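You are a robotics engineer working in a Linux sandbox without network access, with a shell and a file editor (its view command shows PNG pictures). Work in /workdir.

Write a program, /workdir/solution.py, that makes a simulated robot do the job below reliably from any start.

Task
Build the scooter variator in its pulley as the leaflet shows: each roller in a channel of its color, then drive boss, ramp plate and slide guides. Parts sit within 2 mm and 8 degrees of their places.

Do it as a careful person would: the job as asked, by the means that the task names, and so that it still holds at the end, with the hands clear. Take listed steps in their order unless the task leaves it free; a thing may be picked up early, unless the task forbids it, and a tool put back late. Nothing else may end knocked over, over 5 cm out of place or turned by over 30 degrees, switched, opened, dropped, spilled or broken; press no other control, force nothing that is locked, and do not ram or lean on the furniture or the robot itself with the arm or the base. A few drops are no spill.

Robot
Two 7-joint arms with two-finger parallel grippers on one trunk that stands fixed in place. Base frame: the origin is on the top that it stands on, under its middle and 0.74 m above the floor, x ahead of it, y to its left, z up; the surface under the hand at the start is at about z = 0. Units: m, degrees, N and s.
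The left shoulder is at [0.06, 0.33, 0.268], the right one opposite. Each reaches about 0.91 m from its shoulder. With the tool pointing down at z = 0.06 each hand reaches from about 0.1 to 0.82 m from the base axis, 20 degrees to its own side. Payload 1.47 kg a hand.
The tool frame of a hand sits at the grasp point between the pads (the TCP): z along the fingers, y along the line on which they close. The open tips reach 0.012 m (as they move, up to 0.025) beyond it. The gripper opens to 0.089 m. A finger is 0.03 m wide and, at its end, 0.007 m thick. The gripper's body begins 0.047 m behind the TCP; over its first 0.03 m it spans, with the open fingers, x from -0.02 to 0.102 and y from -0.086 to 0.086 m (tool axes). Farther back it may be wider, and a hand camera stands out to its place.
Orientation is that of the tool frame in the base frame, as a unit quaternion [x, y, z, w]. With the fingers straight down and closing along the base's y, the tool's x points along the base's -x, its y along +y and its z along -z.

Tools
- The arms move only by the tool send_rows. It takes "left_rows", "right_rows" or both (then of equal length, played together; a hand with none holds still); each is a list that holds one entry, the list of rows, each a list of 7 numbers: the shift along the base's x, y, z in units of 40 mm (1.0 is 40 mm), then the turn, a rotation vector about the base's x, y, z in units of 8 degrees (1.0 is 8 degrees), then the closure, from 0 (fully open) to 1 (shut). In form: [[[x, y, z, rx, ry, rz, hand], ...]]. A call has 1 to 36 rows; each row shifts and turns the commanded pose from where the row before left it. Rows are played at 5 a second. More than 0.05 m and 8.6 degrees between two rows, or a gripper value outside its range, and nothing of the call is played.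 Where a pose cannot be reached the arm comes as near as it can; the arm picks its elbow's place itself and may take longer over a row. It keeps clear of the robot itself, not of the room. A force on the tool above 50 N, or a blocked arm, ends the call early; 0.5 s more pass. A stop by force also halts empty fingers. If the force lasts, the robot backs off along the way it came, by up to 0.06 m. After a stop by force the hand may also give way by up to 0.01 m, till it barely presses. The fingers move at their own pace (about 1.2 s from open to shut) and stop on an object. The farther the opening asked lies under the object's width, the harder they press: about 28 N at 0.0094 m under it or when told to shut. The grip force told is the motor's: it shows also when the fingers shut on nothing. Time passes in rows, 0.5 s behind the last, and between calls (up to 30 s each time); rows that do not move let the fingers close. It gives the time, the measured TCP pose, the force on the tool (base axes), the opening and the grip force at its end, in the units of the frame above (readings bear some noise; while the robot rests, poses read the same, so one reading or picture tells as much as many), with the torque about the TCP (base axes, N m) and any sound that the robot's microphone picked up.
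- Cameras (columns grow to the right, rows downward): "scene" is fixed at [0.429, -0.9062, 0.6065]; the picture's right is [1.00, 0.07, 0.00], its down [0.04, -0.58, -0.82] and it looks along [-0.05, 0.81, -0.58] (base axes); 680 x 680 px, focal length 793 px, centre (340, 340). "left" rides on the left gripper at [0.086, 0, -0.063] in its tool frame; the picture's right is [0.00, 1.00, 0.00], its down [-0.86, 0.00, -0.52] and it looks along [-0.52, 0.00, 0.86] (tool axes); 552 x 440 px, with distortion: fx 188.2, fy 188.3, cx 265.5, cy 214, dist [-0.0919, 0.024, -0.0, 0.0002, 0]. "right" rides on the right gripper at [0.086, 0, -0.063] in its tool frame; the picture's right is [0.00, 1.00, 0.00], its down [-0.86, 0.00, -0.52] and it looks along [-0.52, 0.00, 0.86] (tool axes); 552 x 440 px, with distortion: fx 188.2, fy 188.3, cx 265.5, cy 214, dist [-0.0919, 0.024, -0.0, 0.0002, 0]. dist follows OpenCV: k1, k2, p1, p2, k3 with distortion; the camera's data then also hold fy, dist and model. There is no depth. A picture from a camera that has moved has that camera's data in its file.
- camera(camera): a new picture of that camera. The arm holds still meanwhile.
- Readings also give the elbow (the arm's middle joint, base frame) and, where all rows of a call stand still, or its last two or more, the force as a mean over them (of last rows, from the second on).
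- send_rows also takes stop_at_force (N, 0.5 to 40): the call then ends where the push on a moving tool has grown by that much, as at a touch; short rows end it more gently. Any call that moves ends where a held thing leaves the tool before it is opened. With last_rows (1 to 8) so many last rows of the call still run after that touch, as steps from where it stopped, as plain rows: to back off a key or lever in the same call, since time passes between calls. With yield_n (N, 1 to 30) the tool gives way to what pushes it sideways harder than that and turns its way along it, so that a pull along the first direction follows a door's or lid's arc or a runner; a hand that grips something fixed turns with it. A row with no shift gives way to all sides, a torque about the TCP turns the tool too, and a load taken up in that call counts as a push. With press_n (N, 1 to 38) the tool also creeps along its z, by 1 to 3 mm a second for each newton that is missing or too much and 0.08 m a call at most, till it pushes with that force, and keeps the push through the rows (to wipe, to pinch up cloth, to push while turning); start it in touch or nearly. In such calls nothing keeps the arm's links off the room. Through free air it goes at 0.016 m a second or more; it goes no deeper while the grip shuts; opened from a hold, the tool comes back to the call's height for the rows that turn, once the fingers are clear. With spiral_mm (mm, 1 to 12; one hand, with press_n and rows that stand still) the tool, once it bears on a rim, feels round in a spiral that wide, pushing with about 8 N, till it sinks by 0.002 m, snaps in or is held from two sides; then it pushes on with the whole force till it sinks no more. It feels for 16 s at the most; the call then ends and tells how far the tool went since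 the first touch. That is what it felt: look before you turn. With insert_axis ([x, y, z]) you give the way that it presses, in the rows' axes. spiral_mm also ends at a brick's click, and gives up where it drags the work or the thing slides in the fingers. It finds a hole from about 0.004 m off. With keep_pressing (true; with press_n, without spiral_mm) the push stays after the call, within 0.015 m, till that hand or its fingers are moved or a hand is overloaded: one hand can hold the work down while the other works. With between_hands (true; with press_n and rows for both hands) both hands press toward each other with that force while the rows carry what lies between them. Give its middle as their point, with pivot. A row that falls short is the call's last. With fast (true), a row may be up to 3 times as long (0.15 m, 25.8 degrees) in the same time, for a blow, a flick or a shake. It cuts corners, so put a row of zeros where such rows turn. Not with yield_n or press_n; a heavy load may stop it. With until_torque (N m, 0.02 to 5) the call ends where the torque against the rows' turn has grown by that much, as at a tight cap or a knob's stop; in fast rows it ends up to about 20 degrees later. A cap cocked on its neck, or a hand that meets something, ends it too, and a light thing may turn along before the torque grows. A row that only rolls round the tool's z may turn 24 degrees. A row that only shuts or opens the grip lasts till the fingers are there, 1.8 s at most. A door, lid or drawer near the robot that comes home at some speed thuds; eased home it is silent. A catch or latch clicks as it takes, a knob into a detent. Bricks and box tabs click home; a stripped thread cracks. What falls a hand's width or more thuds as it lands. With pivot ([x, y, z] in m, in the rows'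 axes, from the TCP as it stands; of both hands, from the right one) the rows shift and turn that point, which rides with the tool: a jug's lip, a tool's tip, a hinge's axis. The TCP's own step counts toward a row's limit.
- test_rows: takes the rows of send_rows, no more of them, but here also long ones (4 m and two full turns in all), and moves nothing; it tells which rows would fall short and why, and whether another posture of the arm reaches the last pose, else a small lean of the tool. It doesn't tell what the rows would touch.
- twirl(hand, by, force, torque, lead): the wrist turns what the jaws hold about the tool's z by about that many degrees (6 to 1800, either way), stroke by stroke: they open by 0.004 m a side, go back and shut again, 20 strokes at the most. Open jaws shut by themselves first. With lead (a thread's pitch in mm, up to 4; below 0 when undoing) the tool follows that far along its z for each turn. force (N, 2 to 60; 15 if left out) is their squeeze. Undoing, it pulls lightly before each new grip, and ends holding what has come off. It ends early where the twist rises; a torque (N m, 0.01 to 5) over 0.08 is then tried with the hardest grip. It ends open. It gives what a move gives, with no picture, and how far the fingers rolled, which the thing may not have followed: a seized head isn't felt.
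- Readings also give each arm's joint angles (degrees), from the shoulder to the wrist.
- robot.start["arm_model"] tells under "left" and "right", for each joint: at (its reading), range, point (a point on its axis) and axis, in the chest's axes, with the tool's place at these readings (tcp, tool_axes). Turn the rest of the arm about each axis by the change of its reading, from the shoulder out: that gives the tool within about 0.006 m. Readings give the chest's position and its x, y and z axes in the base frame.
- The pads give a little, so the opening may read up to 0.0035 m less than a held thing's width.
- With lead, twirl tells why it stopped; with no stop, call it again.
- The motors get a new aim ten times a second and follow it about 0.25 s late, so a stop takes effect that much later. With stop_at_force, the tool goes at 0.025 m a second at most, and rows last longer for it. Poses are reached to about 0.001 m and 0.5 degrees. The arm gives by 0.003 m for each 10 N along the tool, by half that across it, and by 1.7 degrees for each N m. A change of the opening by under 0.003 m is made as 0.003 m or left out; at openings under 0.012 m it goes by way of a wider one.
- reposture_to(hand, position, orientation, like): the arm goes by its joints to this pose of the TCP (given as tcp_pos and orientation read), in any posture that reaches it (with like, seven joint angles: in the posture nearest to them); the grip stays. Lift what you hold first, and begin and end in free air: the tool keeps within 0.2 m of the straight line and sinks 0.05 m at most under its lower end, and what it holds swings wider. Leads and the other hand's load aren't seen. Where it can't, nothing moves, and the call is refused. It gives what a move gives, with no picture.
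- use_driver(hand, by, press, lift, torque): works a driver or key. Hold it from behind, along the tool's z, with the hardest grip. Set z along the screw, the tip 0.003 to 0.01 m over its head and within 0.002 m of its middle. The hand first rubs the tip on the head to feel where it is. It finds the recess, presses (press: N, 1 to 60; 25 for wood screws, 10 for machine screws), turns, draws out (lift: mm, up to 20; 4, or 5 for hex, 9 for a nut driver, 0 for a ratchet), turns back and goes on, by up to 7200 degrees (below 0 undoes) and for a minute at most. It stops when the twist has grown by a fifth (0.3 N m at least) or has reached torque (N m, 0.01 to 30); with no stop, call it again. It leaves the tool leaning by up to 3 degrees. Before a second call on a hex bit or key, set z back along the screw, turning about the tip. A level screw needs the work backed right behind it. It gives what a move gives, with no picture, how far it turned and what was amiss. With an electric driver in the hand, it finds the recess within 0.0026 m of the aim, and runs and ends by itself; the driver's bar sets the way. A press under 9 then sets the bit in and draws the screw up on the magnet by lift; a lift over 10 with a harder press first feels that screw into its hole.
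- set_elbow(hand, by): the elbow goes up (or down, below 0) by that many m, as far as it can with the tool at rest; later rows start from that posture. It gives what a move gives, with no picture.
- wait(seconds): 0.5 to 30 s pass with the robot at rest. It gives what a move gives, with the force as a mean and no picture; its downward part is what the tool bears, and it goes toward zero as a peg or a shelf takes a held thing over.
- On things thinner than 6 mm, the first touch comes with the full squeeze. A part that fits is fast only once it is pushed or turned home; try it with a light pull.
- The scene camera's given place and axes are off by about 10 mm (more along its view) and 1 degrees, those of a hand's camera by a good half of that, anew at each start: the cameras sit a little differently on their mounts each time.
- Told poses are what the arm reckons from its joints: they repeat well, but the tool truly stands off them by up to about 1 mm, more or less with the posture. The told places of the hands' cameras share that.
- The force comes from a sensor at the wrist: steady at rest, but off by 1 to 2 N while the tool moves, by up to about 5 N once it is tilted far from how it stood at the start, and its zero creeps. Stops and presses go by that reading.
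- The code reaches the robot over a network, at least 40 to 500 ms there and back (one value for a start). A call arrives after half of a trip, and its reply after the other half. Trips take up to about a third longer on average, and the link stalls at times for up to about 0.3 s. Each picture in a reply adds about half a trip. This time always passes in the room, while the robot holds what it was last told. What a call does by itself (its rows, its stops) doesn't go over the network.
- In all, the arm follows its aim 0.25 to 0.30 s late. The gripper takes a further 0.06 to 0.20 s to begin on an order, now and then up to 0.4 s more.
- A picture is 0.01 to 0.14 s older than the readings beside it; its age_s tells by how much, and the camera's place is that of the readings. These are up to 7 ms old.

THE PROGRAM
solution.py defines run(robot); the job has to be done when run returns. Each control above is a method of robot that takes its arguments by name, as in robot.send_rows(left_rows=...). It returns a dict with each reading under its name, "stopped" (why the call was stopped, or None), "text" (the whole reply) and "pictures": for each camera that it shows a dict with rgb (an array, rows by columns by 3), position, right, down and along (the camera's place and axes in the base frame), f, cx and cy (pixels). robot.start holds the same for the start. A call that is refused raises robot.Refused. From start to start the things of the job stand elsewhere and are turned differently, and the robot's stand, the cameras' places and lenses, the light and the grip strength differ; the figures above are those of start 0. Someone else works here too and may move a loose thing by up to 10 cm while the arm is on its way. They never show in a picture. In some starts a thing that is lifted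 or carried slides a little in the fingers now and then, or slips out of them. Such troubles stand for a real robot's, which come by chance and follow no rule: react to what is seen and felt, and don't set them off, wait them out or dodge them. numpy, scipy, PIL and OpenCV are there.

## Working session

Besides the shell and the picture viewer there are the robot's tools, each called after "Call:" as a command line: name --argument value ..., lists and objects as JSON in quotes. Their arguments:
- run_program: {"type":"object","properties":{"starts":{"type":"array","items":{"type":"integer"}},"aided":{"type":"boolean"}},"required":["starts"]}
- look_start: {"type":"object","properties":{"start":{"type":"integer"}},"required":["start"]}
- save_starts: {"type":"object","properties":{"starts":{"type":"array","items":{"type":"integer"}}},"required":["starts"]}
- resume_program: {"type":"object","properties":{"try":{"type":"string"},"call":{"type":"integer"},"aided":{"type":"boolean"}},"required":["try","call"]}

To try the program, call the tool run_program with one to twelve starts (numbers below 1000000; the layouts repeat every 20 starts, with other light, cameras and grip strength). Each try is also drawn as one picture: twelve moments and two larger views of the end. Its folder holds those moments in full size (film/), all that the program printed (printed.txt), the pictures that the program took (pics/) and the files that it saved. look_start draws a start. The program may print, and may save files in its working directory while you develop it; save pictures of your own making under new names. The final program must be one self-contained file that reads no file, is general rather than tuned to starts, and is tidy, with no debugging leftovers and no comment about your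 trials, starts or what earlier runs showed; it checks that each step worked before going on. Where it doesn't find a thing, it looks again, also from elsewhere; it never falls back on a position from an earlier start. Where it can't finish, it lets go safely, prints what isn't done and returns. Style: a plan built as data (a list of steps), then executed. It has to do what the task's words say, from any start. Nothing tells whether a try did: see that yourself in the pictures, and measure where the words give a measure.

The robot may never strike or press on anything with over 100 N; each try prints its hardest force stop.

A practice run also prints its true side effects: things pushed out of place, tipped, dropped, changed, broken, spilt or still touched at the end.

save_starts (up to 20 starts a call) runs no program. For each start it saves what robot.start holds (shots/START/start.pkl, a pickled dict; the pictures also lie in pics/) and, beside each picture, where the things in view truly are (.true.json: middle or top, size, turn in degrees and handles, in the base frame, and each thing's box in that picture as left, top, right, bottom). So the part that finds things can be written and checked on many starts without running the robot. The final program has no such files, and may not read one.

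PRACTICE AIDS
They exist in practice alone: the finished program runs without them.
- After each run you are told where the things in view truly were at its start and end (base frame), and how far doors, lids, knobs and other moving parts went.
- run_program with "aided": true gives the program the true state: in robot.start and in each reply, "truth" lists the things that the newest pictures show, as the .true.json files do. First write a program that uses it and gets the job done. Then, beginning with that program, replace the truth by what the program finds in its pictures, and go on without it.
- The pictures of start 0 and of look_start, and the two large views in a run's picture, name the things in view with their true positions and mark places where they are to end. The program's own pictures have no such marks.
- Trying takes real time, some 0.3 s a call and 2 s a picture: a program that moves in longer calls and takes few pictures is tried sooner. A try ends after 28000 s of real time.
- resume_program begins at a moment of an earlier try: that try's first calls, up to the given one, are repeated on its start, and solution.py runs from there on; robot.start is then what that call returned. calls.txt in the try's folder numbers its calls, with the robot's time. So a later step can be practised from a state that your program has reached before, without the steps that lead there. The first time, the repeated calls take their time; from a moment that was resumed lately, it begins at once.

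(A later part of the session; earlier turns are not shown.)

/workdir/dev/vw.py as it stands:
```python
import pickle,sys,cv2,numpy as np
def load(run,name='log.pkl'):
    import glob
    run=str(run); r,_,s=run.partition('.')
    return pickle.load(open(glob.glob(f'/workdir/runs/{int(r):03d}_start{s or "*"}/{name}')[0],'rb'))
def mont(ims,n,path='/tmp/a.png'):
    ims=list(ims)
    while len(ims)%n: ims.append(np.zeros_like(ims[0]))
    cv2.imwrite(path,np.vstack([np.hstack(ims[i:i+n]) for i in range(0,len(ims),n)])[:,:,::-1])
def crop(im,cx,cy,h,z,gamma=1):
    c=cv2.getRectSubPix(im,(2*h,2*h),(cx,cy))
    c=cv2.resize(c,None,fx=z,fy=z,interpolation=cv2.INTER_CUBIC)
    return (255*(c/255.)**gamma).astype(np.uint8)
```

View /tmp/a.png

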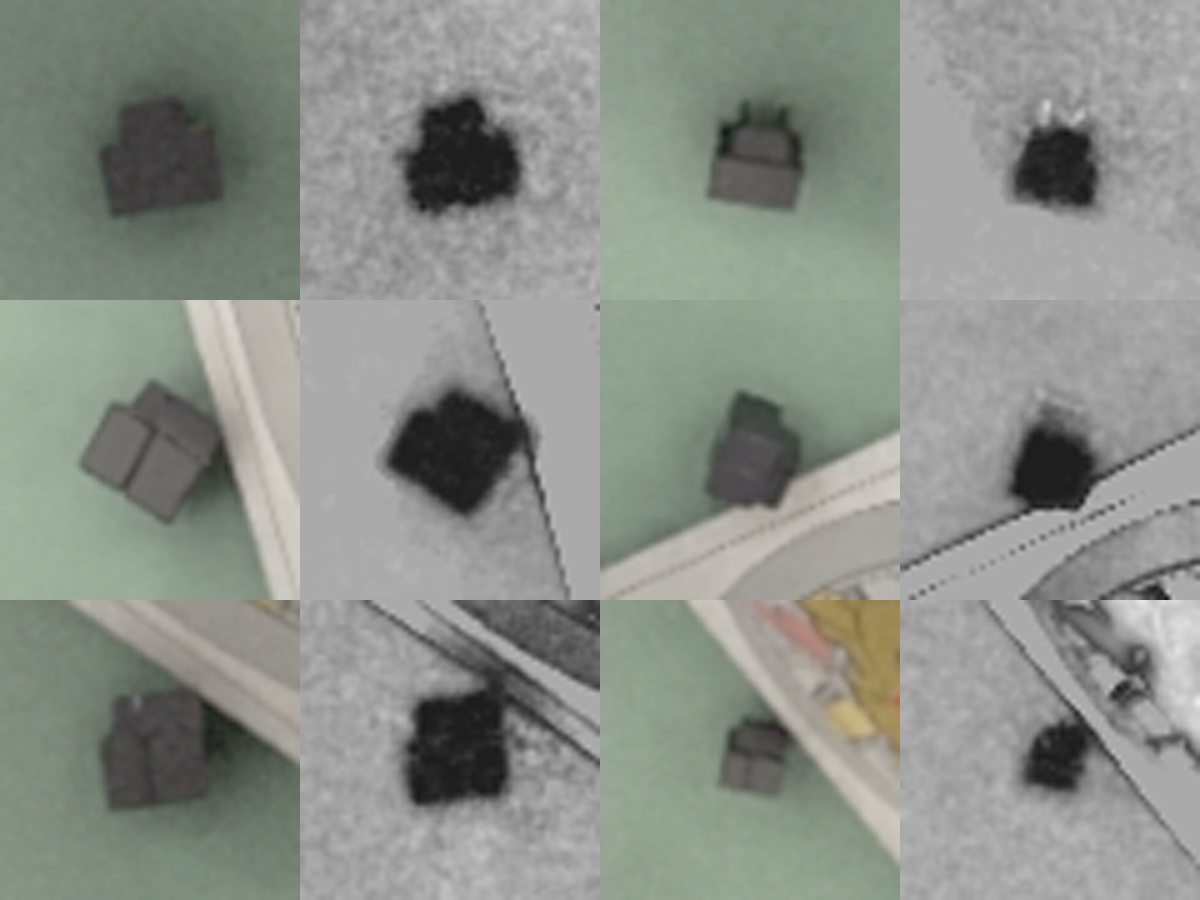

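```bash
cd /workdir; ls; ls src dev; wc -l src/*; cat dev/build.sh; cat dev/res.sh; ls /tmp/sa
```

```text
dev
pics
runs
shots
solution.py
src
start0
dev:
build.sh
c1.py
c2.py
c3.py
c4.py
c5.py
cal0.pkl
debug.py
e1.py
e2.py
e3.py
e4.py
e5.py
elb.py
ev.py
evb.py
evblob.py
evi.py
explib.py
geo.py
kin.py
ld.py
plan.py
reid.py
res.sh
sh.py
showf.py
stray_fit.py
stub.py
sub.py
vw.py
x0.npy
x_drop.py
x_drop2.py

src:
10_base.py
20_view.py
22_shapes.py
24_pulley.py
30_room.py
32_parts.py
40_hand.py
45_grips.py
50_checks.py
60_shop.py
    87 src/10_base.py
   142 src/20_view.py
   176 src/22_shapes.py
   187 src/24_pulley.py
    87 src/30_room.py
   188 src/32_parts.py
   216 src/40_hand.py
   147 src/45_grips.py
   117 src/50_checks.py
   676 src/60_shop.py
  2023 total
#!/bin/bash
cd /workdir
if [ "$1" = final ]; then cat src/*.py | grep -v '# dbg$' > solution.py; else cat src/*.py dev/debug.py $1 > solution.py; fi
python3 -c "import ast;ast.parse(open('solution.py').read())" && wc -l solution.py
#!/bin/bash
# res.sh RUN.START CALL [extra.py]
cd /workdir
python3 - "$@" <<'P' > /tmp/res.py
import sys,pickle,glob,base64
sys.path.insert(0,'/workdir/dev')
from vw import load
call=int(sys.argv[2])
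d=load(sys.argv[1],'states.pkl')[call]
print('_BLOB=%r'%base64.b64encode(pickle.dumps(d)))
print('def _look_round(s):\n    _CALLS[0]=%d\n    _restore(s,_BLOB)\n    s.touched=True; s.settle(PLAN[0])\nWorkshop.look_round=_look_round'%call)
if len(sys.argv)>3: print(open(sys.argv[3]).read())
P
dev/build.sh /tmp/res.py
10_base.py
20_view.py
22_shapes.py
24_pulley.py
30_room.py
32_parts.py
40_hand.py
45_grips.py
50_checks.py
60_shop.py
```

```bash
cd /workdir; cat src/10_base.py src/20_view.py src/22_shapes.py
```

```text
"""Builds the scooter variator: rollers, drive boss, ramp plate, slide guides.

The hand cameras find every part by fitting its shape to the pictures; the pulley's colour
marks calibrate them. Lengths are in metres, angles in degrees, all in the base frame.
"""
import itertools
from collections import Counter
from contextlib import suppress
from copy import copy
from dataclasses import dataclass, field, replace
from functools import cached_property

import cv2
import numpy as np
from scipy.ndimage import map_coordinates
from scipy.optimize import least_squares
from scipy.spatial.transform import Rotation

MM = 0.001
UP = np.array([0.0, 0.0, 1.0])
HANDS = ("left", "right")


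class Failed(Exception):
    """A step could not be carried out."""


class NoWay(Failed):
    """A hand cannot get where it should."""


class Dropped(Failed):
    """A part has left the fingers."""


# ---------------------------------------------------------------- geometry

def turn(axis, degrees):
    """Rotation matrix (or a stack of them) about the axis 'x', 'y' or 'z'."""
    angle = np.radians(np.asarray(degrees, float))
    k = "xyz".index(axis)
    i, j = (k + 1) % 3, (k + 2) % 3
    matrix = np.zeros(angle.shape + (3, 3))
    matrix[..., k, k] = 1
    matrix[..., i, i] = matrix[..., j, j] = np.cos(angle)
    matrix[..., j, i] = np.sin(angle)
    matrix[..., i, j] = -np.sin(angle)
    return matrix


def wrap(degrees, period=360):
    return (degrees + period / 2) % period - period / 2


def bearing(vector):
    vector = np.asarray(vector)
    return np.degrees(np.arctan2(vector[..., 1], vector[..., 0]))


def norm(vector):
    return np.linalg.norm(vector, axis=-1)


def polar(radius, degrees, z=0.0):
    radius, angle, z = np.broadcast_arrays(radius, np.radians(degrees), z)
    return np.stack([radius * np.cos(angle), radius * np.sin(angle), z], -1)


def ring(radius, z, count):
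    return polar(radius, np.arange(count) * 360 / count, z)


def lattice(*axes):
    """All combinations of the values on the axes, one to a row."""
    return np.stack(np.meshgrid(*axes, indexing="ij"), -1).reshape(-1, len(axes)).astype(float)


def span(half, step):
    return np.arange(-half, half + step / 2, step)


def placed(points, spots):
    """The points, set down at each spot (x, y, yaw)."""
    spots = np.asarray(spots, float)
    return points @ np.swapaxes(turn("z", spots[..., 2]), -1, -2) + (spots * [1, 1, 0])[..., None, :]


# ---------------------------------------------------------------- pictures

MAT_COLOUR = np.array([0.80, 1.0, 0.83], np.float32)


def ramp(value, zero, one):
    return np.clip((value - zero) / (one - zero), 0, 1)


def finger_reach(opening):
    """How far the finger tips stand out beyond the TCP."""
    return 0.0255 - 0.0135 * (opening / 0.089) ** 3


class View:
    """A hand camera's picture. mount is the camera's shift and turn from its told place."""

    def __init__(self, picture, mount, tool=None, opening=None):
        self.picture, self.tool, self.opening = picture, tool, opening
        self.size = np.array(picture["rgb"].shape[1::-1])
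        self.focal = np.array([picture["f"], picture.get("fy", picture["f"])])
        self.centre = np.array([picture["cx"], picture["cy"]])
        self.lens = np.array(picture.get("dist", np.zeros(5)), float)
        self.set_mount(mount)

    def set_mount(self, mount):
        told = np.column_stack([self.picture[name] for name in ("right", "down", "along")])
        told = Rotation.from_matrix(told)
        self.position = self.picture["position"] + told.apply(mount[:3])
        self.axes = (told * Rotation.from_rotvec(mount[3:], degrees=True)).as_matrix()

    def project(self, points):
        local = (points - self.position) @ self.axes
        depth = np.maximum(local[..., 2], 1e-3)
        x, y = local[..., 0] / depth, local[..., 1] / depth
        k1, k2, p1, p2, k3 = self.lens
        r2 = np.minimum(x * x + y * y, 9.0)
        scale = 1 + r2 * (k1 + r2 * (k2 + r2 * k3))
        bent = np.stack([x * scale + 2 * p1 * x * y + p2 * (r2 + 2 * x * x),
                         y * scale + 2 * p2 * x * y + p1 * (r2 + 2 * y * y)], -1)
        return bent * self.focal + self.centre

    def rays(self, pixels):
        pixels = np.asarray(pixels, float)
        flat = ((pixels - self.centre) / self.focal).reshape(-1, 1, 2)
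        flat = cv2.undistortPointsIter(flat, np.eye(3), self.lens, None, None, (3, 20, 1e-8))
        rays = np.column_stack([flat[:, 0], np.ones(len(flat))]) @ self.axes.T
        return (rays / norm(rays)[:, None]).reshape(pixels.shape[:-1] + (3,))

    def at_height(self, pixels, z):
        rays = self.rays(pixels)
        return self.position + rays * (z - self.position[2]) / np.minimum(rays[..., 2:], -1e-3)

    def sample(self, image, points):
        """The image's values where the points show; nan outside the picture."""
        pixels = np.rint(self.project(points))
        inside = ((pixels >= 0) & (pixels < self.size)).all(-1)
        pixels = np.clip(pixels, 0, self.size - 1).astype(int)
        return np.where(inside, image[pixels[..., 1], pixels[..., 0]], np.nan)

    def shows(self, material, points):
        """How much the points look like the material; nan where they are not seen."""
        return self.sample(np.where(self.clear, self.looks[material], np.nan), points)

    def without(self, points):
        """The same view, but blind to all that shows within the outline of these points."""
        view, clear = copy(self), np.uint8(self.clear)
        ahead = points[(points - self.position) @ self.axes[:, 2] > 0.02]
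        if len(ahead):
            cv2.fillConvexPoly(clear, cv2.convexHull(np.int32(self.project(ahead))), 0)
        view.clear = clear > 0
        return view

    @cached_property
    def clear(self):
        """Where the hand's own fingers and body do not show."""
        clear = np.ones(self.size[::-1], np.uint8)
        clear[int(0.75 * self.size[1]):] = 0
        if self.tool is not None:
            pad, tip = self.opening / 2, finger_reach(self.opening)
            for side in (-1, 1):
                finger = [(x, side * y, z) for x in (-0.0165, 0.0165) for y, z in (
                    (pad - 0.0008, tip + 0.001), (pad + 0.009, tip + 0.001), (pad + 0.016, tip - 0.035),
                    (pad - 0.0008, -0.05), (pad + 0.05, -0.05))]
                cv2.fillConvexPoly(clear, cv2.convexHull(np.int32(self.project(carry(self.tool, finger)))), 0)
        return clear > 0

    @cached_property
    def colours(self):
        """The picture, balanced on the green mat, whose brightness becomes 1."""
        rgb = self.picture["rgb"].astype(np.float32)
        red, green, blue = np.moveaxis(cv2.blur(rgb, (5, 5)), -1, 0)
        greenish = (green > 1.1 * red) & (green > blue) & (green < 1.6 * np.minimum(red, blue))
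        if greenish.mean() < 0.01:
            return rgb / max(float(np.median(rgb)), 1.0)
        return rgb * (MAT_COLOUR / np.median(rgb[greenish], axis=0).clip(1))

    @cached_property
    def tints(self):
        """How green or brown it is and, weakly, how bright: an image that shadows change little."""
        red, green, blue = np.moveaxis(np.log(cv2.GaussianBlur(self.colours, (0, 0), 0.5) + 0.15), -1, 0)
        return np.dstack([np.maximum(2 * (2 * green - red - blue), 1.2 * (red - blue)), 0.2 * (red + green + blue)])

    @cached_property
    def looks(self):
        """For each material, how much each pixel looks like it (0 to 1)."""
        red, green, blue = np.moveaxis(cv2.GaussianBlur(self.colours, (0, 0), 0.8) + 0.02, -1, 0)
        r, b = red / green, blue / green
        neutral = ramp(np.minimum(r, b), 0.80, 0.88) * ramp(np.maximum(r, b), 0.88, 0.95) \
            * ramp(np.maximum(r, b), 1.25, 1.15)
        mat = ramp(np.maximum(r, b), 0.97, 0.90) * ramp(np.minimum(r, b), 0.60, 0.68) * ramp(green, 0.25, 0.35)
        wood = ramp(r, 0.9, 0.97) * ramp(r, 2.0, 1.8) * ramp(b, 0.45, 0.52) * ramp(b, 0.85, 0.79) * ramp(red, 0.35, 0.5)
        colourless = (1 - mat - wood) * ramp(red - blue, 0.15 + 0.3 * green, 0.1 + 0.22 * green)
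        return {
            "mat": mat,
            "ground": mat + wood,
            "gold": ramp(b, 0.62, 0.48) * ramp(r, 1.55, 1.42) * ramp(r, 0.9, 1.05),
            "steel": colourless,
            "paper": neutral * ramp(green, 0.55, 0.8),
            "grey": neutral * ramp(green, 0.35, 0.55),
            "dark": colourless * ramp(np.maximum(red, green), 0.8, 0.6),
            "red": ramp(r, 1.7, 2.3) * ramp(red, 0.3, 0.45) * ramp(b, 0.55, 0.7),
            "yellow": ramp(b, 0.42, 0.28) * ramp(r, 1.55, 1.42) * ramp(r, 0.9, 1.05),
        }


def match(views, pattern, spots):
    """How well a pattern of (points, material, weight) fits the views at each spot."""
    total = np.zeros(len(spots))
    for points, material, weight in pattern:
        points = placed(points, spots)
        values = np.array([view.sample(view.looks[material], points) for view in views])
        seen = np.isfinite(values).sum((0, 2))
        total += weight * np.nansum(values, (0, 2)) / np.maximum(seen, values.shape[2])
    return total


def best_match(views, pattern, spots):
    scores = np.concatenate([match(views, pattern, spots[i:i + 4000]) for i in range(0, len(spots), 4000)])
    return spots[scores.argmax()], scores.max()


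# ---------------------------------------------------------------- the parts' shapes

NOTCH_END, NOTCH_HALF_WIDTH = 40.0, 5.35     # in mm, like all figures of the shapes


@dataclass
class Solid:
    """A band between two loops of points, with a shade label for each face."""
    lower: np.ndarray
    upper: np.ndarray
    sides: list
    ends: tuple
    hollow: bool = False    # a gap with a shade of its own, which hides nothing


def tube(radius, z0, z1, sides, ends, count=24):
    return Solid(ring(radius, z0, count) * MM, ring(radius, z1, count) * MM,
                 [sides[i * len(sides) // count] for i in range(count)], ends)


def slotted(back, half_width, half_slot, z):
    half = [(back, half_width), (7.5, half_width), (7.5, half_slot), (-0.8, half_slot)]
    return np.array([(x, -y, z) for x, y in half] + [(x, y, z) for x, y in half[::-1]]) * MM


def plate_outline(z):
    """The plate's rim, dipping at the six ramps, with a notch at 0, 120 and 240 degrees."""
    notch = [(r, side * NOTCH_HALF_WIDTH, z) for r, side in ((52.75, -1), (NOTCH_END, -1), (NOTCH_END, 1), (52.75, 1))]
    angles = np.array([12, 17, 30, 43, 48, 60, 72, 77, 90, 103, 108])
    dips = 6.5 * (abs(wrap(angles - 30, 60)) < 15)
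    third = np.vstack([notch, polar(53, angles, z - dips)])
    return np.vstack([third @ turn("z", angle).T for angle in (0, 120, 240)]) * MM


SLOT = np.array([(-0.8, -2.3, 0), (7.5, -2.3, 0), (7.5, 2.3, 0), (-0.8, 2.3, 0)]) * MM
GUIDE_SIDES = [1, 2, 5, 6, 7, 2, 3, 4]
SHAPES = {
    "roller": [tube(10, -7.5, 7.5, [1], (2, 2)),
               *(tube(7, z, z + 0.01, [3], (3, 3), 16) for z in (-7.51, 7.5)),
               *(tube(2.5, z, z + 0.01, [4], (4, 4), 8) for z in (-7.52, 7.51))],
    "boss": [tube(13, 0, 32.5, [1, 2, 3, 4, 5, 6], (7, 7)), tube(16, 32.5, 34, [7], (7, 8)),
             tube(10, 34, 48.5, [9, 10, 11, 12, 13, 14], (7, 7)), tube(9.3, 48.5, 50, [15], (7, 16)),
             tube(5.8, 50, 50.01, [17], (17, 17))],
    "plate": [Solid(plate_outline(6.5), plate_outline(9), [1] * 45, (1, 1)),
              tube(16, 9, 19, [1], (1, 1)), tube(11, 19, 19.01, [2], (2, 2))],
    "guide": [Solid(slotted(-4.7, 4.4, 3.1, 0), slotted(-5.5, 5.1, 2.2, 5), GUIDE_SIDES, (8, 8)),
              Solid(slotted(-7.5, 8.5, 2.2, 5), slotted(-7.5, 8.5, 2.2, 15), GUIDE_SIDES, (8, 9)),
              Solid(SLOT, SLOT + 0.015 * UP, [10] * 4, (10, 10), hollow=True)],
}


def frame(axes=np.eye(3), origin=(0, 0, 0)):
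    matrix = np.eye(4)
    matrix[:3, :3], matrix[:3, 3] = axes, origin
    return matrix


def carry(matrix, points):
    return np.asarray(points) @ matrix[:3, :3].T + matrix[:3, 3]


def corners(shape):
    return np.vstack([loop for solid in shape for loop in (solid.lower, solid.upper)])


class Window:
    """The part of a view round a shape, to be compared with drawings of that shape."""
    FINE = 5

    def __init__(self, view, image, shape, where, margin):
        self.view, self.shape = view, shape
        pixels = view.project(carry(where, corners(shape)))
        self.low = np.clip(pixels.min(0) - margin, 0, view.size - 2).astype(int)
        high = np.clip(pixels.max(0) + margin + 1, self.low + 2, view.size).astype(int)
        self.size = high - self.low
        crop = np.s_[self.low[1]:high[1], self.low[0]:high[0]]
        self.image = np.atleast_3d(image[crop]).astype(np.float32)
        outline = np.zeros(self.size[::-1], np.uint8)
        cv2.fillConvexPoly(outline, cv2.convexHull(np.int32(pixels - self.low)), 1)
        near = cv2.distanceTransform(1 - outline, cv2.DIST_L2, 3) <= margin
        self.used = near & view.clear[crop]

    def labels(self, where):
        canvas = np.zeros(self.size[::-1] * self.FINE, np.uint8)
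        eye = carry(np.linalg.inv(where), self.view.position)
        for solid in sorted(self.shape, key=lambda s: (not s.hollow, -abs(eye[2] - (s.lower + s.upper)[:, 2].mean() / 2))):
            pixels = self.view.project(carry(where, [solid.lower, solid.upper]))
            lower, upper = np.rint(((pixels - self.low + 0.5) * self.FINE - 0.5) * 16).astype(np.int32)
            after = np.roll(np.arange(len(lower)), -1)
            middles = (solid.lower + solid.lower[after]) / 2
            normals = np.cross(solid.lower[after] - solid.lower, solid.upper - solid.lower)
            facing = ((eye - middles) * normals).sum(1) > 0
            for i in np.argsort(-norm(middles - eye)):
                if facing[i]:
                    quad = np.array([lower[i], lower[after[i]], upper[after[i]], upper[i]])
                    cv2.fillConvexPoly(canvas, quad, solid.sides[i], shift=4)
            if eye[2] < solid.lower[:, 2].min():
                cv2.fillPoly(canvas, [lower], solid.ends[0], shift=4)
            if eye[2] > solid.upper[:, 2].max():
                cv2.fillPoly(canvas, [upper], solid.ends[1], shift=4)
        return canvas

    def blurred(self, image, sigma):
        return cv2.GaussianBlur(image, (0, 0), sigma).reshape(*self.used.shape, -1)[self.used]

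    def drawing(self, labels, shades, sigma):
        shrunk = cv2.resize(shades[labels], tuple(self.size), interpolation=cv2.INTER_AREA)
        return self.blurred(shrunk, np.hypot(sigma, 0.5))

    def compare(self, where, sigma):
        """The shade of each face that fits best, and what then remains of the picture."""
        labels = self.labels(where)
        present = np.flatnonzero(np.bincount(labels.ravel()))
        cover = np.hstack([self.drawing(labels, np.float32(np.arange(20) == k), sigma) for k in present])
        seen = self.blurred(self.image, sigma)
        shades = np.zeros((20, seen.shape[1]), np.float32)
        shades[:] = mean = seen.mean(0) if len(seen) else 0
        shades[present] += np.linalg.solve(cover.T @ cover + 0.05 * np.eye(len(present)), cover.T @ (seen - mean))
        return shades, seen - cover @ shades[present], seen - mean


@dataclass
class Fit:
    where: np.ndarray
    misfit: float       # the share of the picture's contrast that the shape leaves unexplained
    shades: np.ndarray


def nudged(where, twist, pivot):
    axes = Rotation.from_rotvec(twist[3:], degrees=True).as_matrix()
    return frame(axes, pivot - axes @ pivot + twist[:3]) @ where


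def shift(direction, leeway=0.01):
    """A freedom for fit_shape: (trial step, likely size in steps)."""
    return np.r_[np.asarray(direction) * 0.3 * MM, 0, 0, 0], leeway / (0.3 * MM)


def spin(axis, leeway=30.0):
    return np.r_[0, 0, 0, np.asarray(axis) * 0.8], leeway / 0.8


ON_TOP = (shift([1, 0, 0]), shift([0, 1, 0]), spin(UP))


def fit_shape(views, paint, shape, where, freedoms=ON_TOP, blurs=(2.5, 1.3, 0.6)):
    """Moves the shape, within its freedoms, till its drawing matches paint(view) in all views."""
    steps = np.array([step for step, _ in freedoms])
    stiffness = np.array([leeway for _, leeway in freedoms]) ** -2.0
    start, pivot = where, carry(where, corners(shape)).mean(0)
    moved = np.zeros(len(steps))
    images = [paint(view) for view in views]
    for sigma in blurs:
        windows = [Window(v, image, shape, where, 3 + 3 * sigma) for v, image in zip(views, images)]
        for _ in range(6):
            normal, pull = np.diag(stiffness), -stiffness * moved
            compared = [window.compare(where, sigma) for window in windows]
            for window, (shades, rest, _) in zip(windows, compared):
                if not len(rest):
                    continue
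                ends = [[window.drawing(window.labels(nudged(start, (moved + way * unit) @ steps, pivot)), shades, sigma)
                         for way in (1, -1)] for unit in np.eye(len(steps))]
                slopes = np.array([(plus - minus).ravel() / 2 for plus, minus in ends])
                noise = (rest ** 2).mean() + 1e-6
                weights = 1 / (noise + rest.ravel() ** 2 / 6) / (8 + 12 * sigma ** 2)
                normal = normal + (slopes * weights) @ slopes.T
                pull = pull + (slopes * weights) @ rest.ravel()
            change = np.linalg.solve(normal, pull)
            moved = moved + change / max(1, abs(change).max() / (5 * sigma))
            where = nudged(start, moved @ steps, pivot)
            if abs(change).max() < 0.15 * sigma:
                break
    misfit = sum((rest ** 2).sum() for _, rest, _ in compared) + 1e-6
    return Fit(where, misfit / (sum((all_ ** 2).sum() for _, _, all_ in compared) + 1e-6), compared[-1][0])
```

```bash
cd /workdir; cat src/24_pulley.py src/30_room.py
```

```text
# ---------------------------------------------------------------- the pulley

RIM_Z, HUB_Z, FIN_Z = 45.0 * MM, 46.0 * MM, 60.0 * MM
CHANNELS = {"red": (0, 120, 240), "yellow": (60, 180, 300)}
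STAND = ((0.081, 0.014), (0.068, 0.027), (0.061, 0.066))     # radius and top of its tiers, with the pulley
FINS, GUIDE_RADIUS = (30, 150, 270), 46.0 * MM


@dataclass
class Edges:
    """Points at which a warm colour ends, with the ways out of that colour and along its edge."""
    points: np.ndarray
    outward: np.ndarray
    along: np.ndarray

    @classmethod
    def repeated(cls, rows, angles):
        return cls(*(np.vstack([np.array(vectors, float) @ t.T for t in turn("z", angles)]) for vectors in zip(*rows)))

    def find(self, view, where, reach):
        """Where they show, near their expected places: (whether each does, pixels, normals)."""
        points = carry(where, self.points)
        pixels = view.project(points)
        along, outward = (view.project(carry(where, self.points + 1e-4 * way)) - pixels
                          for way in (self.along, self.outward))
        normals = along[:, ::-1] * [1, -1] / norm(along)[:, None].clip(1e-9)
        normals *= np.sign((normals * outward).sum(1))[:, None]
        offsets = span(reach + 0.75, 0.25)
        line = pixels[:, None] + normals[:, None] * offsets[:, None]
        warmth = view.colours[..., 0] - view.colours[..., 2]
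        profile = map_coordinates(warmth, [line[..., 1], line[..., 0]], order=3, prefilter=False)
        fall, offsets = profile[:, :-4] - profile[:, 4:], offsets[2:-2]
        peak = fall[:, 1:-1].argmax(1) + 1
        before, top, after = (fall[np.arange(len(peak)), peak + k] for k in (-1, 0, 1))
        found = offsets[peak] + 0.125 * (before - after) / np.minimum(before - 2 * top + after, -1e-9)
        shows = (top >= np.maximum(before, after)) & (top > 0.05) & (view.sample(view.clear, points) > 0)
        return shows, pixels + normals * found[:, None], normals


def mark_edges(inner, outer, half_width, count):
    """The edges of a colour mark that runs from one (radius, z) to another."""
    inner, outer = (np.array([r, 0, z]) * MM for r, z in (inner, outer))
    radial, across = (outer - inner) / norm(outer - inner), np.array([0, 1.0, 0])
    for side in (-1, 1):
        for t in np.linspace(0.25, 0.75, count):
            yield inner + t * (outer - inner) + side * half_width * MM * across, side * across, radial
        for t in (-0.55, 0, 0.55):
            yield (outer if side > 0 else inner) + t * half_width * MM * across, side * radial, across


def plate_edges():
    """The edges of the plate's flat top in and between its notches."""
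    radial, across = np.eye(3)[:2]
    for side in (-1, 1):
        for r in np.linspace(41.5, 51, 7):
            yield np.array([r, side * NOTCH_HALF_WIDTH, 9]) * MM, -side * across, radial
        for y in (1, 2.3, 3.6):
            yield np.array([NOTCH_END, side * y, 9]) * MM, radial, across
        for angle in side * np.array([8.5, 12.5]), 60 + side * np.array([2.5, 7.5]):
            yield from zip(polar(52.5, angle, 9) * MM, polar(1, angle), polar(1, angle + 90))


MARKS = Edges.repeated([*mark_edges((56.9, 45.0), (60.0, 45.0), 6.05, 2),
                        *mark_edges((36.3, 28.2), (54.2, 34.5), 5.9, 4)], range(0, 360, 60))
PLATE_EDGES = Edges.repeated(list(plate_edges()), (0, 120, 240))


def pulley_frame(spot):
    """spot is (x, y, yaw of a red channel, height offset)."""
    return frame(turn("z", spot[2]), [spot[0], spot[1], spot[3]])


def stand_outline(spot, top):
    """Points round the stand with the pulley in it, up to that height."""
    tiers = [(STAND[0][0], 0.0), *STAND]
    return np.vstack([ring(radius + MM, min(z, top), 36) for radius, z in tiers]) + [*spot[:2], 0]


def hidden_in_pulley(eye, points):
    """Which points the pulley's own rim, hub or walls hide from the eye (in its frame)."""
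    ways = (eye - points) / norm(eye - points)[:, None]
    path = points[:, None] + ways[:, None] * np.arange(0.004, 0.04, 0.001)[:, None]
    radius, z = norm(path[..., :2]), path[..., 2]
    aside = abs(radius * np.sin(np.radians(wrap(bearing(path), 60))))
    walls = (abs(aside - 0.0095) < 0.002) & (z < 0.0345 + 0.13 * radius) & (radius < 0.06)
    return (walls | ((z < HUB_Z) & ((radius < 0.021) | (abs(radius - 0.058) < 0.003)))).any(1)


def fit_pulley(views, spots, mount=None, rim_only=False):
    """Refines the pulley's spot, starting from one guess for each view.

    With a mount, that is refined too and set on the views. Returns (spot, mount, the number
    of edges per view that agree)."""
    spot, calibrating = np.mean(spots, 0), mount is not None
    scale = np.array([MM, MM, 1, MM] + [MM, MM, MM, 1, 1, 1] * calibrating)
    origin = np.r_[spot[:3], 0, np.zeros(6 * calibrating)]
    leeway = np.array([50, 50, 50, 0.01 if calibrating else 1.0] + [10, 10, 10, 2, 2, 2] * calibrating)
    values = (np.r_[spot, mount if calibrating else []] - origin) / scale
    on_rim = MARKS.points[:, 2] > RIM_Z - MM

    def errors(values):
        now = origin + values * scale
        points = carry(pulley_frame(now[:4]), MARKS.points)
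        result = []
        for view, (shows, pixels, normals) in zip(views, edges):
            if calibrating:
                view.set_mount(now[4:])
            result.append(((view.project(points) - pixels) * normals).sum(1)[shows])
        return np.concatenate(result + [0.3 * values / leeway])

    for reach in (2.5, 1.5, 1.25):
        edges = [MARKS.find(view, pulley_frame(guess), reach) for view, guess in zip(views, spots)]
        for view, guess, (shows, _, _) in zip(views, spots, edges):
            eye = carry(np.linalg.inv(pulley_frame(guess)), view.position)
            shows &= on_rim if rim_only else on_rim | ~hidden_in_pulley(eye, MARKS.points)
        values = least_squares(errors, values, loss="soft_l1", f_scale=0.15).x
        agreeing = (abs(errors(values)[:-len(values)]) < 0.5).sum() / len(views)
        now = origin + values * scale
        spots = [now[:4]] * len(views)
    return now[:4], now[4:], agreeing


def fit_plate(view, where):
    """Refines the frame of a level plate by its notches. Returns it and how many edges agree."""
    eye = carry(np.linalg.inv(where), view.position)
    wall_shows = ((eye - PLATE_EDGES.points) * PLATE_EDGES.outward).sum(1) > 0
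    edges = replace(PLATE_EDGES, points=PLATE_EDGES.points - 0.0025 * UP * wall_shows[:, None])

    def moved(values):
        return where @ frame(turn("z", values[2]), [values[0] * MM, values[1] * MM, 0])

    def errors(values):
        misses = ((view.project(carry(moved(values), edges.points)) - pixels) * normals).sum(1)
        return np.r_[misses[shows], values / 30]

    fits = []
    for yaw in (0, -5, 5):
        values = np.array([0.0, 0.0, yaw])
        for reach in (5, 2.5, 1.5):
            shows, pixels, normals = edges.find(view, moved(values), reach)
            values = least_squares(errors, values, loss="soft_l1", f_scale=0.2).x
        fits.append((moved(values), (abs(errors(values)[:-3]) < 0.6).sum()))
    return max(fits, key=lambda fit: fit[1])


def notch_offsets(spot, plate):
    """For each fin, how far the plate's notch lies from its place there: (outward, sideways)."""
    notches = carry(np.linalg.inv(pulley_frame(spot)) @ plate, polar(GUIDE_RADIUS, (0, 120, 240)))
    offsets = {fin: (notches @ turn("z", fin))[:, :2] - [GUIDE_RADIUS, 0] for fin in FINS}
    return {fin: min(three, key=norm) for fin, three in offsets.items()}


def marks_pattern(rim_only=False):
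    pattern = []
    for colour, angles in CHANNELS.items():
        turns = [turn("z", angle).T for angle in angles]
        rim = np.vstack([polar(58.4 * MM, [-3.5, 0, 3.5], RIM_Z) @ t for t in turns])
        floor = np.array([(r, y, 0.0155 + 0.35 * r) for r, y in lattice([0.039, 0.045, 0.051], [-0.004, 0.004])])
        material = "gold" if colour == "yellow" else colour
        pattern.append((rim, material, 1))
        if not rim_only:
            pattern.append((np.vstack([floor @ t for t in turns]), material, 1))
    return pattern


def spot_pulley(views, spots):
    """The pulley's rough place among the spots, by its round look."""
    pattern = [(ring(0.005, 0.04, 5), "dark", 1), (ring(0.045, 0.032, 24), "red", 3),
               (ring(0.045, 0.032, 24), "gold", 1), (ring(0.028, 0.035, 12), "grey", 1),
               (ring(0.05, 0.04, 16), "mat", -1), (ring(0.073, 0.008, 16), "dark", 1),
               (ring(0.11, 0.0, 16), "mat", 1), (ring(0.028, 0.035, 12), "gold", -2)]
    return best_match(views, pattern, spots)


def match_marks(view, centre, reach, yaws, rim_only=False, heights=(0.0,)):
    """The spot near centre at which the colour marks fit the view best, and how well."""
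    found = []
    for height in heights:
        pattern = [(points + height * UP, *rest) for points, *rest in marks_pattern(rim_only)]
        spots = lattice(span(reach, 0.002), span(reach, 0.002), yaws) + [*centre[:2], 0]
        spot, _ = best_match([view], pattern, spots)
        spots = spot + lattice(span(0.002, 0.0005), span(0.002, 0.0005), span(3, 0.75))
        spot, score = best_match([view], pattern, spots)
        found.append((np.r_[spot, height], score / len(pattern)))
    return max(found, key=lambda option: option[1])


# ---------------------------------------------------------------- the room

LEAFLET_HALF_WIDTH, LEAFLET_HALF_DEPTH, LEAFLET_HEIGHT, LEAFLET_LEAN = 0.21, 0.0965, 0.265, 0.60


def leaflet_face(across, heights):
    across, z = lattice(across, heights).T
    return np.column_stack([across, z * LEAFLET_LEAN - LEAFLET_HALF_DEPTH, z])


def find_leaflet(views):
    """The leaflet's spot (x, y, yaw) and how well it fits."""
    def pattern(gap):
        across, heights = span(0.2, 0.04), np.linspace(0.03, 0.23, 4)
        inner, outer = LEAFLET_HALF_WIDTH - gap, LEAFLET_HALF_WIDTH + gap
        front = leaflet_face(across, [0]) - [0, gap, 0]
        return [(leaflet_face(across, [gap]), "paper", 1), (front, "mat", 1),
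                (leaflet_face([-inner, inner], heights), "paper", 1),
                (leaflet_face([-outer, outer], heights), "paper", -1),
                (leaflet_face(across[::2], [LEAFLET_HEIGHT - gap]), "paper", 0.5),
                (leaflet_face(across[::2], [LEAFLET_HEIGHT + gap]), "paper", -0.5)]

    spots = lattice(np.arange(0.3, 0.85, 0.025), span(0.6, 0.025), np.arange(-180, 1, 7.5))
    spot, score = best_match(views, pattern(0.02), spots)
    for gap, step in ((0.012, 0.008), (0.007, 0.003)):
        near = lattice(span(4 * step, step), span(4 * step, step), span(800 * step, 200 * step))
        spot, score = best_match(views, pattern(gap), spot + near)
    return spot, score


def mat_points(view):
    """Points on the outline of the bare mat, as far as the view shows it clearly."""
    mat = cv2.morphologyEx((view.looks["mat"] > 0.5).astype(np.uint8), cv2.MORPH_OPEN, np.ones((9, 9)))
    count, labels, stats, _ = cv2.connectedComponentsWithStats(mat)
    if count < 2:
        return np.zeros((0, 2))
    rows, columns = np.nonzero((labels == 1 + stats[1:, cv2.CC_STAT_AREA].argmax())[::3, ::3])
    points = view.at_height(np.column_stack([columns, rows]) * 3, 0.0)
    return points[norm(points - view.position) < 2.6 * view.position[2], :2]


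SHOULDERS = {"left": np.array([0.06, 0.33, 0.268]), "right": np.array([0.06, -0.33, 0.268])}
ROBOT_POSTS = np.array([(0.0, 0.0, 0.05, 0.12), *((*shoulder[:2], *size) for shoulder in SHOULDERS.values()
                                                  for size in ((0.062, 0.33), (0.072, 0.015)))])
CLUTTER_DEPTH, CLUTTER_HEIGHT, LEAFLET_MARGIN = 0.17, 0.21, 0.015


def post_gap(points, posts):
    """How far each point is from the nearest of these upright cylinders (x, y, radius, top)."""
    beside = norm(points[..., None, :2] - posts[:, :2]) - posts[:, 2]
    return np.maximum(beside, points[..., 2:] - posts[:, 3]).min(-1)


class Room:
    """What the hands keep clear of. Behind the leaflet, all beyond the mat seen so far is wall."""

    def __init__(self, leaflet):
        self.from_leaflet = frame(turn("z", leaflet[2]), [*leaflet[:2], 0])
        self.backward = polar(1, leaflet[2] + 90 + span(9, 3))
        feet = carry(self.from_leaflet, lattice([-LEAFLET_HALF_WIDTH, LEAFLET_HALF_WIDTH], [LEAFLET_HALF_DEPTH], [0]))
        self.depths = (feet @ self.backward.T).max(0)

    def note_mat(self, view):
        self.depths = np.maximum(self.depths, (mat_points(view) @ self.backward[:, :2].T).max(0, initial=-1))

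    def wall_gap(self, points):
        return (self.depths - points @ self.backward.T).min(-1)

    def leaflet_gap(self, points):
        across, back, z = np.moveaxis(carry(np.linalg.inv(self.from_leaflet), points), -1, 0)
        face = (z * LEAFLET_LEAN - LEAFLET_HALF_DEPTH - back) / np.hypot(1, LEAFLET_LEAN)
        gaps = np.stack([abs(across) - LEAFLET_HALF_WIDTH, face, z - LEAFLET_HEIGHT], -1)
        return np.where(gaps.max(-1) > 0, norm(gaps.clip(0)), gaps.max(-1))

    def gap(self, points, posts=(), leaflet_margin=LEAFLET_MARGIN):
        """The room to spare round each point."""
        wall, z = self.wall_gap(points), points[..., 2]
        return np.minimum.reduce([z, wall - 0.03, np.maximum(wall - CLUTTER_DEPTH, z - CLUTTER_HEIGHT),
                                  self.leaflet_gap(points) - leaflet_margin,
                                  post_gap(points, np.array([*ROBOT_POSTS, *posts]))])

    def holds(self, view, point):
        """Whether what shows at this point lies on the mat, rather than being the leaflet or the robot."""
        sight = np.linspace(view.position, view.at_height(view.project(point), 0.01), 40)
        return min(self.leaflet_gap(sight).min(), post_gap(sight, ROBOT_POSTS).min(), self.wall_gap(point) - 0.1) > 0
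```

```bash
cd /workdir; cat src/32_parts.py
```

```text
# ---------------------------------------------------------------- finding the parts

@dataclass(frozen=True)
class Kind:
    name: str
    shape: str
    material: str
    size: tuple         # least and greatest square root of the area that it covers in a picture
    middle: float       # the height at which it shows where it waits
    radius: float
    top: float

    @property
    def solids(self):
        return SHAPES[self.shape]

    def paint(self, view):
        """The image in which it stands out best."""
        if self is YELLOW:
            return (view.looks["yellow"] + view.looks["gold"]) / 2
        if self is GUIDE:       # to this dark part, bright paper is ground like the mat
            hue, brightness = np.moveaxis(view.tints, -1, 0)
            return np.dstack([np.maximum(hue, 0.7 * ramp(view.colours[..., 1], 0.7, 1.0)), brightness])
        return view.tints if self is BOSS else view.looks[self.material]


RED = Kind("red roller", "roller", "red", (0.009, 0.029), 0.020, 0.0115, 0.030)
YELLOW = Kind("yellow roller", "roller", "yellow", (0.011, 0.028), 0.020, 0.0115, 0.030)
BOSS = Kind("drive boss", "boss", "steel", (0.018, 0.048), 0.033, 0.016, 0.050)
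PLATE = Kind("ramp plate", "plate", "gold", (0.045, 0.115), 0.009, 0.053, 0.019)
GUIDE = Kind("slide guide", "guide", "dark", (0.0085, 0.031), 0.007, 0.011, 0.015)
KINDS = (PLATE, BOSS, RED, YELLOW, GUIDE)
DOUBTFUL = 1.5

LYING, REST_Z, REST_BARS_Z = turn("x", -90), 0.010, 0.014
# How each shape can come to rest, the usual way first: (axes, headings that look different).
ATTITUDES = {
    "roller": [(LYING, range(0, 180, 20)), (np.eye(3), [0]), (turn("x", -45), range(0, 360, 20))],
    "boss": [(np.eye(3), [0]), (turn("x", -84.7), range(0, 360, 20)), (turn("x", 180), [0])],
    "plate": [(np.eye(3), range(0, 120, 10)),
              *((turn("x", 30) @ turn("z", yaw), range(0, 360, 30)) for yaw in (0, 40, 80))],
    "guide": [*((turn("x", angle), range(0, 360, 20)) for angle in (0, 180, 90, -90, 49, -49)),
              *((turn("y", angle), range(0, 360, 20)) for angle in (90, -90, -60))],
}


@dataclass(eq=False)
class Part:
    kind: Kind
    position: np.ndarray
    doubt: float                # grows with the camera's distance and with an odd look
    where: np.ndarray = None    # its frame, once it has been examined
    astray: bool = False        # it lies on the pulley, out of its seat
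    clutter: list = field(default_factory=list)
    refused: list = field(default_factory=list)     # the (hand, direct) ways that have failed on it
    tried: list = field(default_factory=list)       # and the headings from which they did

    @property
    def post(self):
        return (*self.position[:2], self.kind.radius, self.kind.top)


def filled(mask):
    """The mask, with each of its patches filled out to a convex one."""
    outlines = cv2.findContours(mask, cv2.RETR_EXTERNAL, cv2.CHAIN_APPROX_SIMPLE)[0]
    result = mask.copy()
    for outline in outlines:
        cv2.fillConvexPoly(result, cv2.convexHull(outline), 1)
    return result


def blobs(view, kind):
    """The patches in a view that have the colour and size of this kind of part.

    A roller is doubtful amid its own colour; any other part unless it stands alone on the mat or the rest."""
    looks, square = view.looks, np.ones((3, 3))
    things = cv2.morphologyEx(np.uint8((looks["ground"] < 0.5) | ~view.clear), cv2.MORPH_CLOSE, square)
    _, thing_at, thing_stats, _ = cv2.connectedComponentsWithStats(things)
    mask, red = (cv2.morphologyEx(np.uint8((looks[name] > least) & view.clear), cv2.MORPH_CLOSE, square)
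                 for name, least in ((kind.material, 0.5), ("red", 0.2)))
    if kind.shape == "roller":      # a red roller's brass core belongs to it
        mask = filled(red) if kind is RED else filled(mask) & ~filled(red)
    _, labels, stats, middles = cv2.connectedComponentsWithStats(mask)
    for k in np.flatnonzero(stats[1:, cv2.CC_STAT_AREA] >= 12) + 1:
        left, top, width, height, area = stats[k]
        ray, right, down = view.rays(middles[k] + [[0, 0], [1, 0], [0, 1]])
        position = view.at_height(middles[k], kind.middle)
        distance = norm(position - view.position)
        size = distance * np.sqrt(area * norm(np.cross(right - ray, down - ray)))
        if ray[2] > -0.4 or not kind.size[0] < size < kind.size[1]:
            continue
        patch = labels == k
        straggling = area < 2.5 * np.linalg.eigvalsh(np.cov(np.nonzero(patch))).max()
        if straggling or (kind is BOSS and looks["grey"][patch].mean() < 0.1):
            continue
        around = position * [1, 1, 0] + ring(kind.radius + 0.016, 0.0, 16)
        own, ground = (np.nan_to_num(view.sample(looks[name], around)).mean()
                       for name in ("gold" if kind is YELLOW else kind.material, "ground"))
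        whole = min(left, top, view.size[0] - left - width) > 0
        alone = whole and area > 0.6 * thing_stats[thing_at[patch].max(), cv2.CC_STAT_AREA]
        if kind.shape == "roller":
            yield Part(kind, position, distance + 0.3 * (not whole) + (DOUBTFUL + own) * (own > 0.35))
        elif own < 0.4 and ground > 0.4:
            yield Part(kind, position, distance + (1 - ground) + DOUBTFUL * (not alone))


def gone(view, part):
    """Whether the view shows that the part is no longer where it was."""
    offset = part.position - view.position
    if norm(offset) > part.doubt + 0.3:
        return False
    if part.kind.shape == "roller" and norm(offset[:2]) < 0.7 * abs(offset[2]):
        return (view.shows(part.kind.material, part.position + np.vstack([ring(r, 0, 8) for r in (0.005, 0.009)])) < 0.3).all()
    return (view.shows("ground", part.position + ring(0.55 * part.kind.radius, 0, 6)) > 0.8).all()


def crossing(views, points):
    """The point nearest to the lines of sight through these points, and how far they miss it."""
    ways = [(point - view.position) / norm(point - view.position) for view, point in zip(views, points)]
    across = [np.eye(3) - np.outer(way, way) for way in ways]
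    point = np.linalg.solve(sum(across), sum(a @ view.position for a, view in zip(across, views)))
    return point, max(norm(a @ (point - view.position)) for a, view in zip(across, views))


def misfit_of(views, kind, where):
    compared = [Window(view, kind.paint(view), kind.solids, where, 7).compare(where, 1.3) for view in views]
    rest, whole = (sum((result[k] ** 2 + 1e-4).sum() + 1e-9 for result in compared) for k in (1, 2))
    return rest / whole


def refit(views, kind, where, tilting=False):
    freedoms = [shift([1, 0, 0]), shift([0, 1, 0]), shift(UP, 0.003)]
    turns = [np.eye(3)[k] for k in range(3)] if tilting else [UP]
    if kind.shape in ("roller", "boss"):
        turns = list(where[:3, :2].T) if tilting else turns[:int(abs(where[2, 2]) < 0.99)]
    return fit_shape(views, kind.paint, kind.solids, where, freedoms + [spin(axis) for axis in turns])


def hover(kind, where):
    """How far the part would be above the mat or the rollers' rest, whichever is nearer."""
    lowest = carry(where, corners(kind.solids))[:, 2].min()
    return min(lowest, lowest - REST_Z, key=abs)


def rested(kind, where):
    """The frame, moved down or up onto what it lies on, if that is near."""
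    gap = hover(kind, where)
    return frame(origin=-gap * UP) @ where if gap < 0.004 else where


def identify(views, kind, centre):
    """The frame in which the part's shape fits the views best; the first looks down on it."""
    points, pixel = corners(kind.solids), views[0].project(centre)
    guesses = []
    for rank, (axes, headings) in enumerate(ATTITUDES[kind.shape]):
        turned = points @ axes.T
        middle, lowest = (turned.min(0) + turned.max(0)) / 2, turned[:, 2].min()
        resting = middle[2] - lowest
        for z, heading in lattice([resting] + [centre[2]] * int(centre[2] > resting + 0.004), headings):
            where = frame(turn("z", heading), views[0].at_height(pixel, z)) @ frame(axes, -middle)
            guesses.append((misfit_of(views, kind, where), rank, where))
    guesses.sort(key=lambda guess: guess[0])
    usual, unusual = ([guess for guess in guesses if bool(guess[1]) == odd] for odd in (False, True))
    fits = [(refit(views, kind, where), rank) for _, rank, where in usual[:3] + unusual[:8]]
    print("    hypotheses", [(rank, round(float(fit.misfit), 3)) for fit, rank in fits])  # dbg
    print("    hovers", [round(float(hover(kind, fit.where)) * 1000, 1) for fit, rank in fits])  # dbg

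    def unlikely(fit, rank):
        return fit.misfit * (1.15 if rank else 1) * min(1 + ((hover(kind, fit.where) + MM) / 0.004) ** 2, 2)

    level = min(fits, key=lambda pair: unlikely(*pair))[0]
    tilted = refit(views, kind, level.where, tilting=True)
    tilt = np.degrees(np.arccos(np.clip(tilted.where[2, :3] @ level.where[2, :3], -1, 1)))
    print("    tilted", round(tilt, 1), round(float(tilted.misfit), 3))  # dbg
    sunk = carry(tilted.where, points)[:, 2].min() < -0.002
    return tilted if tilt > 7 and not sunk and tilted.misfit < 0.8 * level.misfit - 0.02 else level


def clutter_round(views, kind, where):
    """Low posts for whatever lies or stands right next to a part."""
    points = carry(where, corners(kind.solids))
    cells = lattice(span(0.04, 0.004), span(0.04, 0.004), [0.008]) + points.mean(0) * [1, 1, 0]
    outline = cv2.convexHull(np.float32(views[0].project(points)))
    beside = [cv2.pointPolygonTest(outline, tuple(pixel), True) < -4 for pixel in views[0].project(cells)]
    taken = np.all([view.sample(view.looks["mat"], cells) < 0.3 for view in views], 0)
    return [(x, y, 0.002, 0.012) for x, y, _ in cells[taken & beside]]
```

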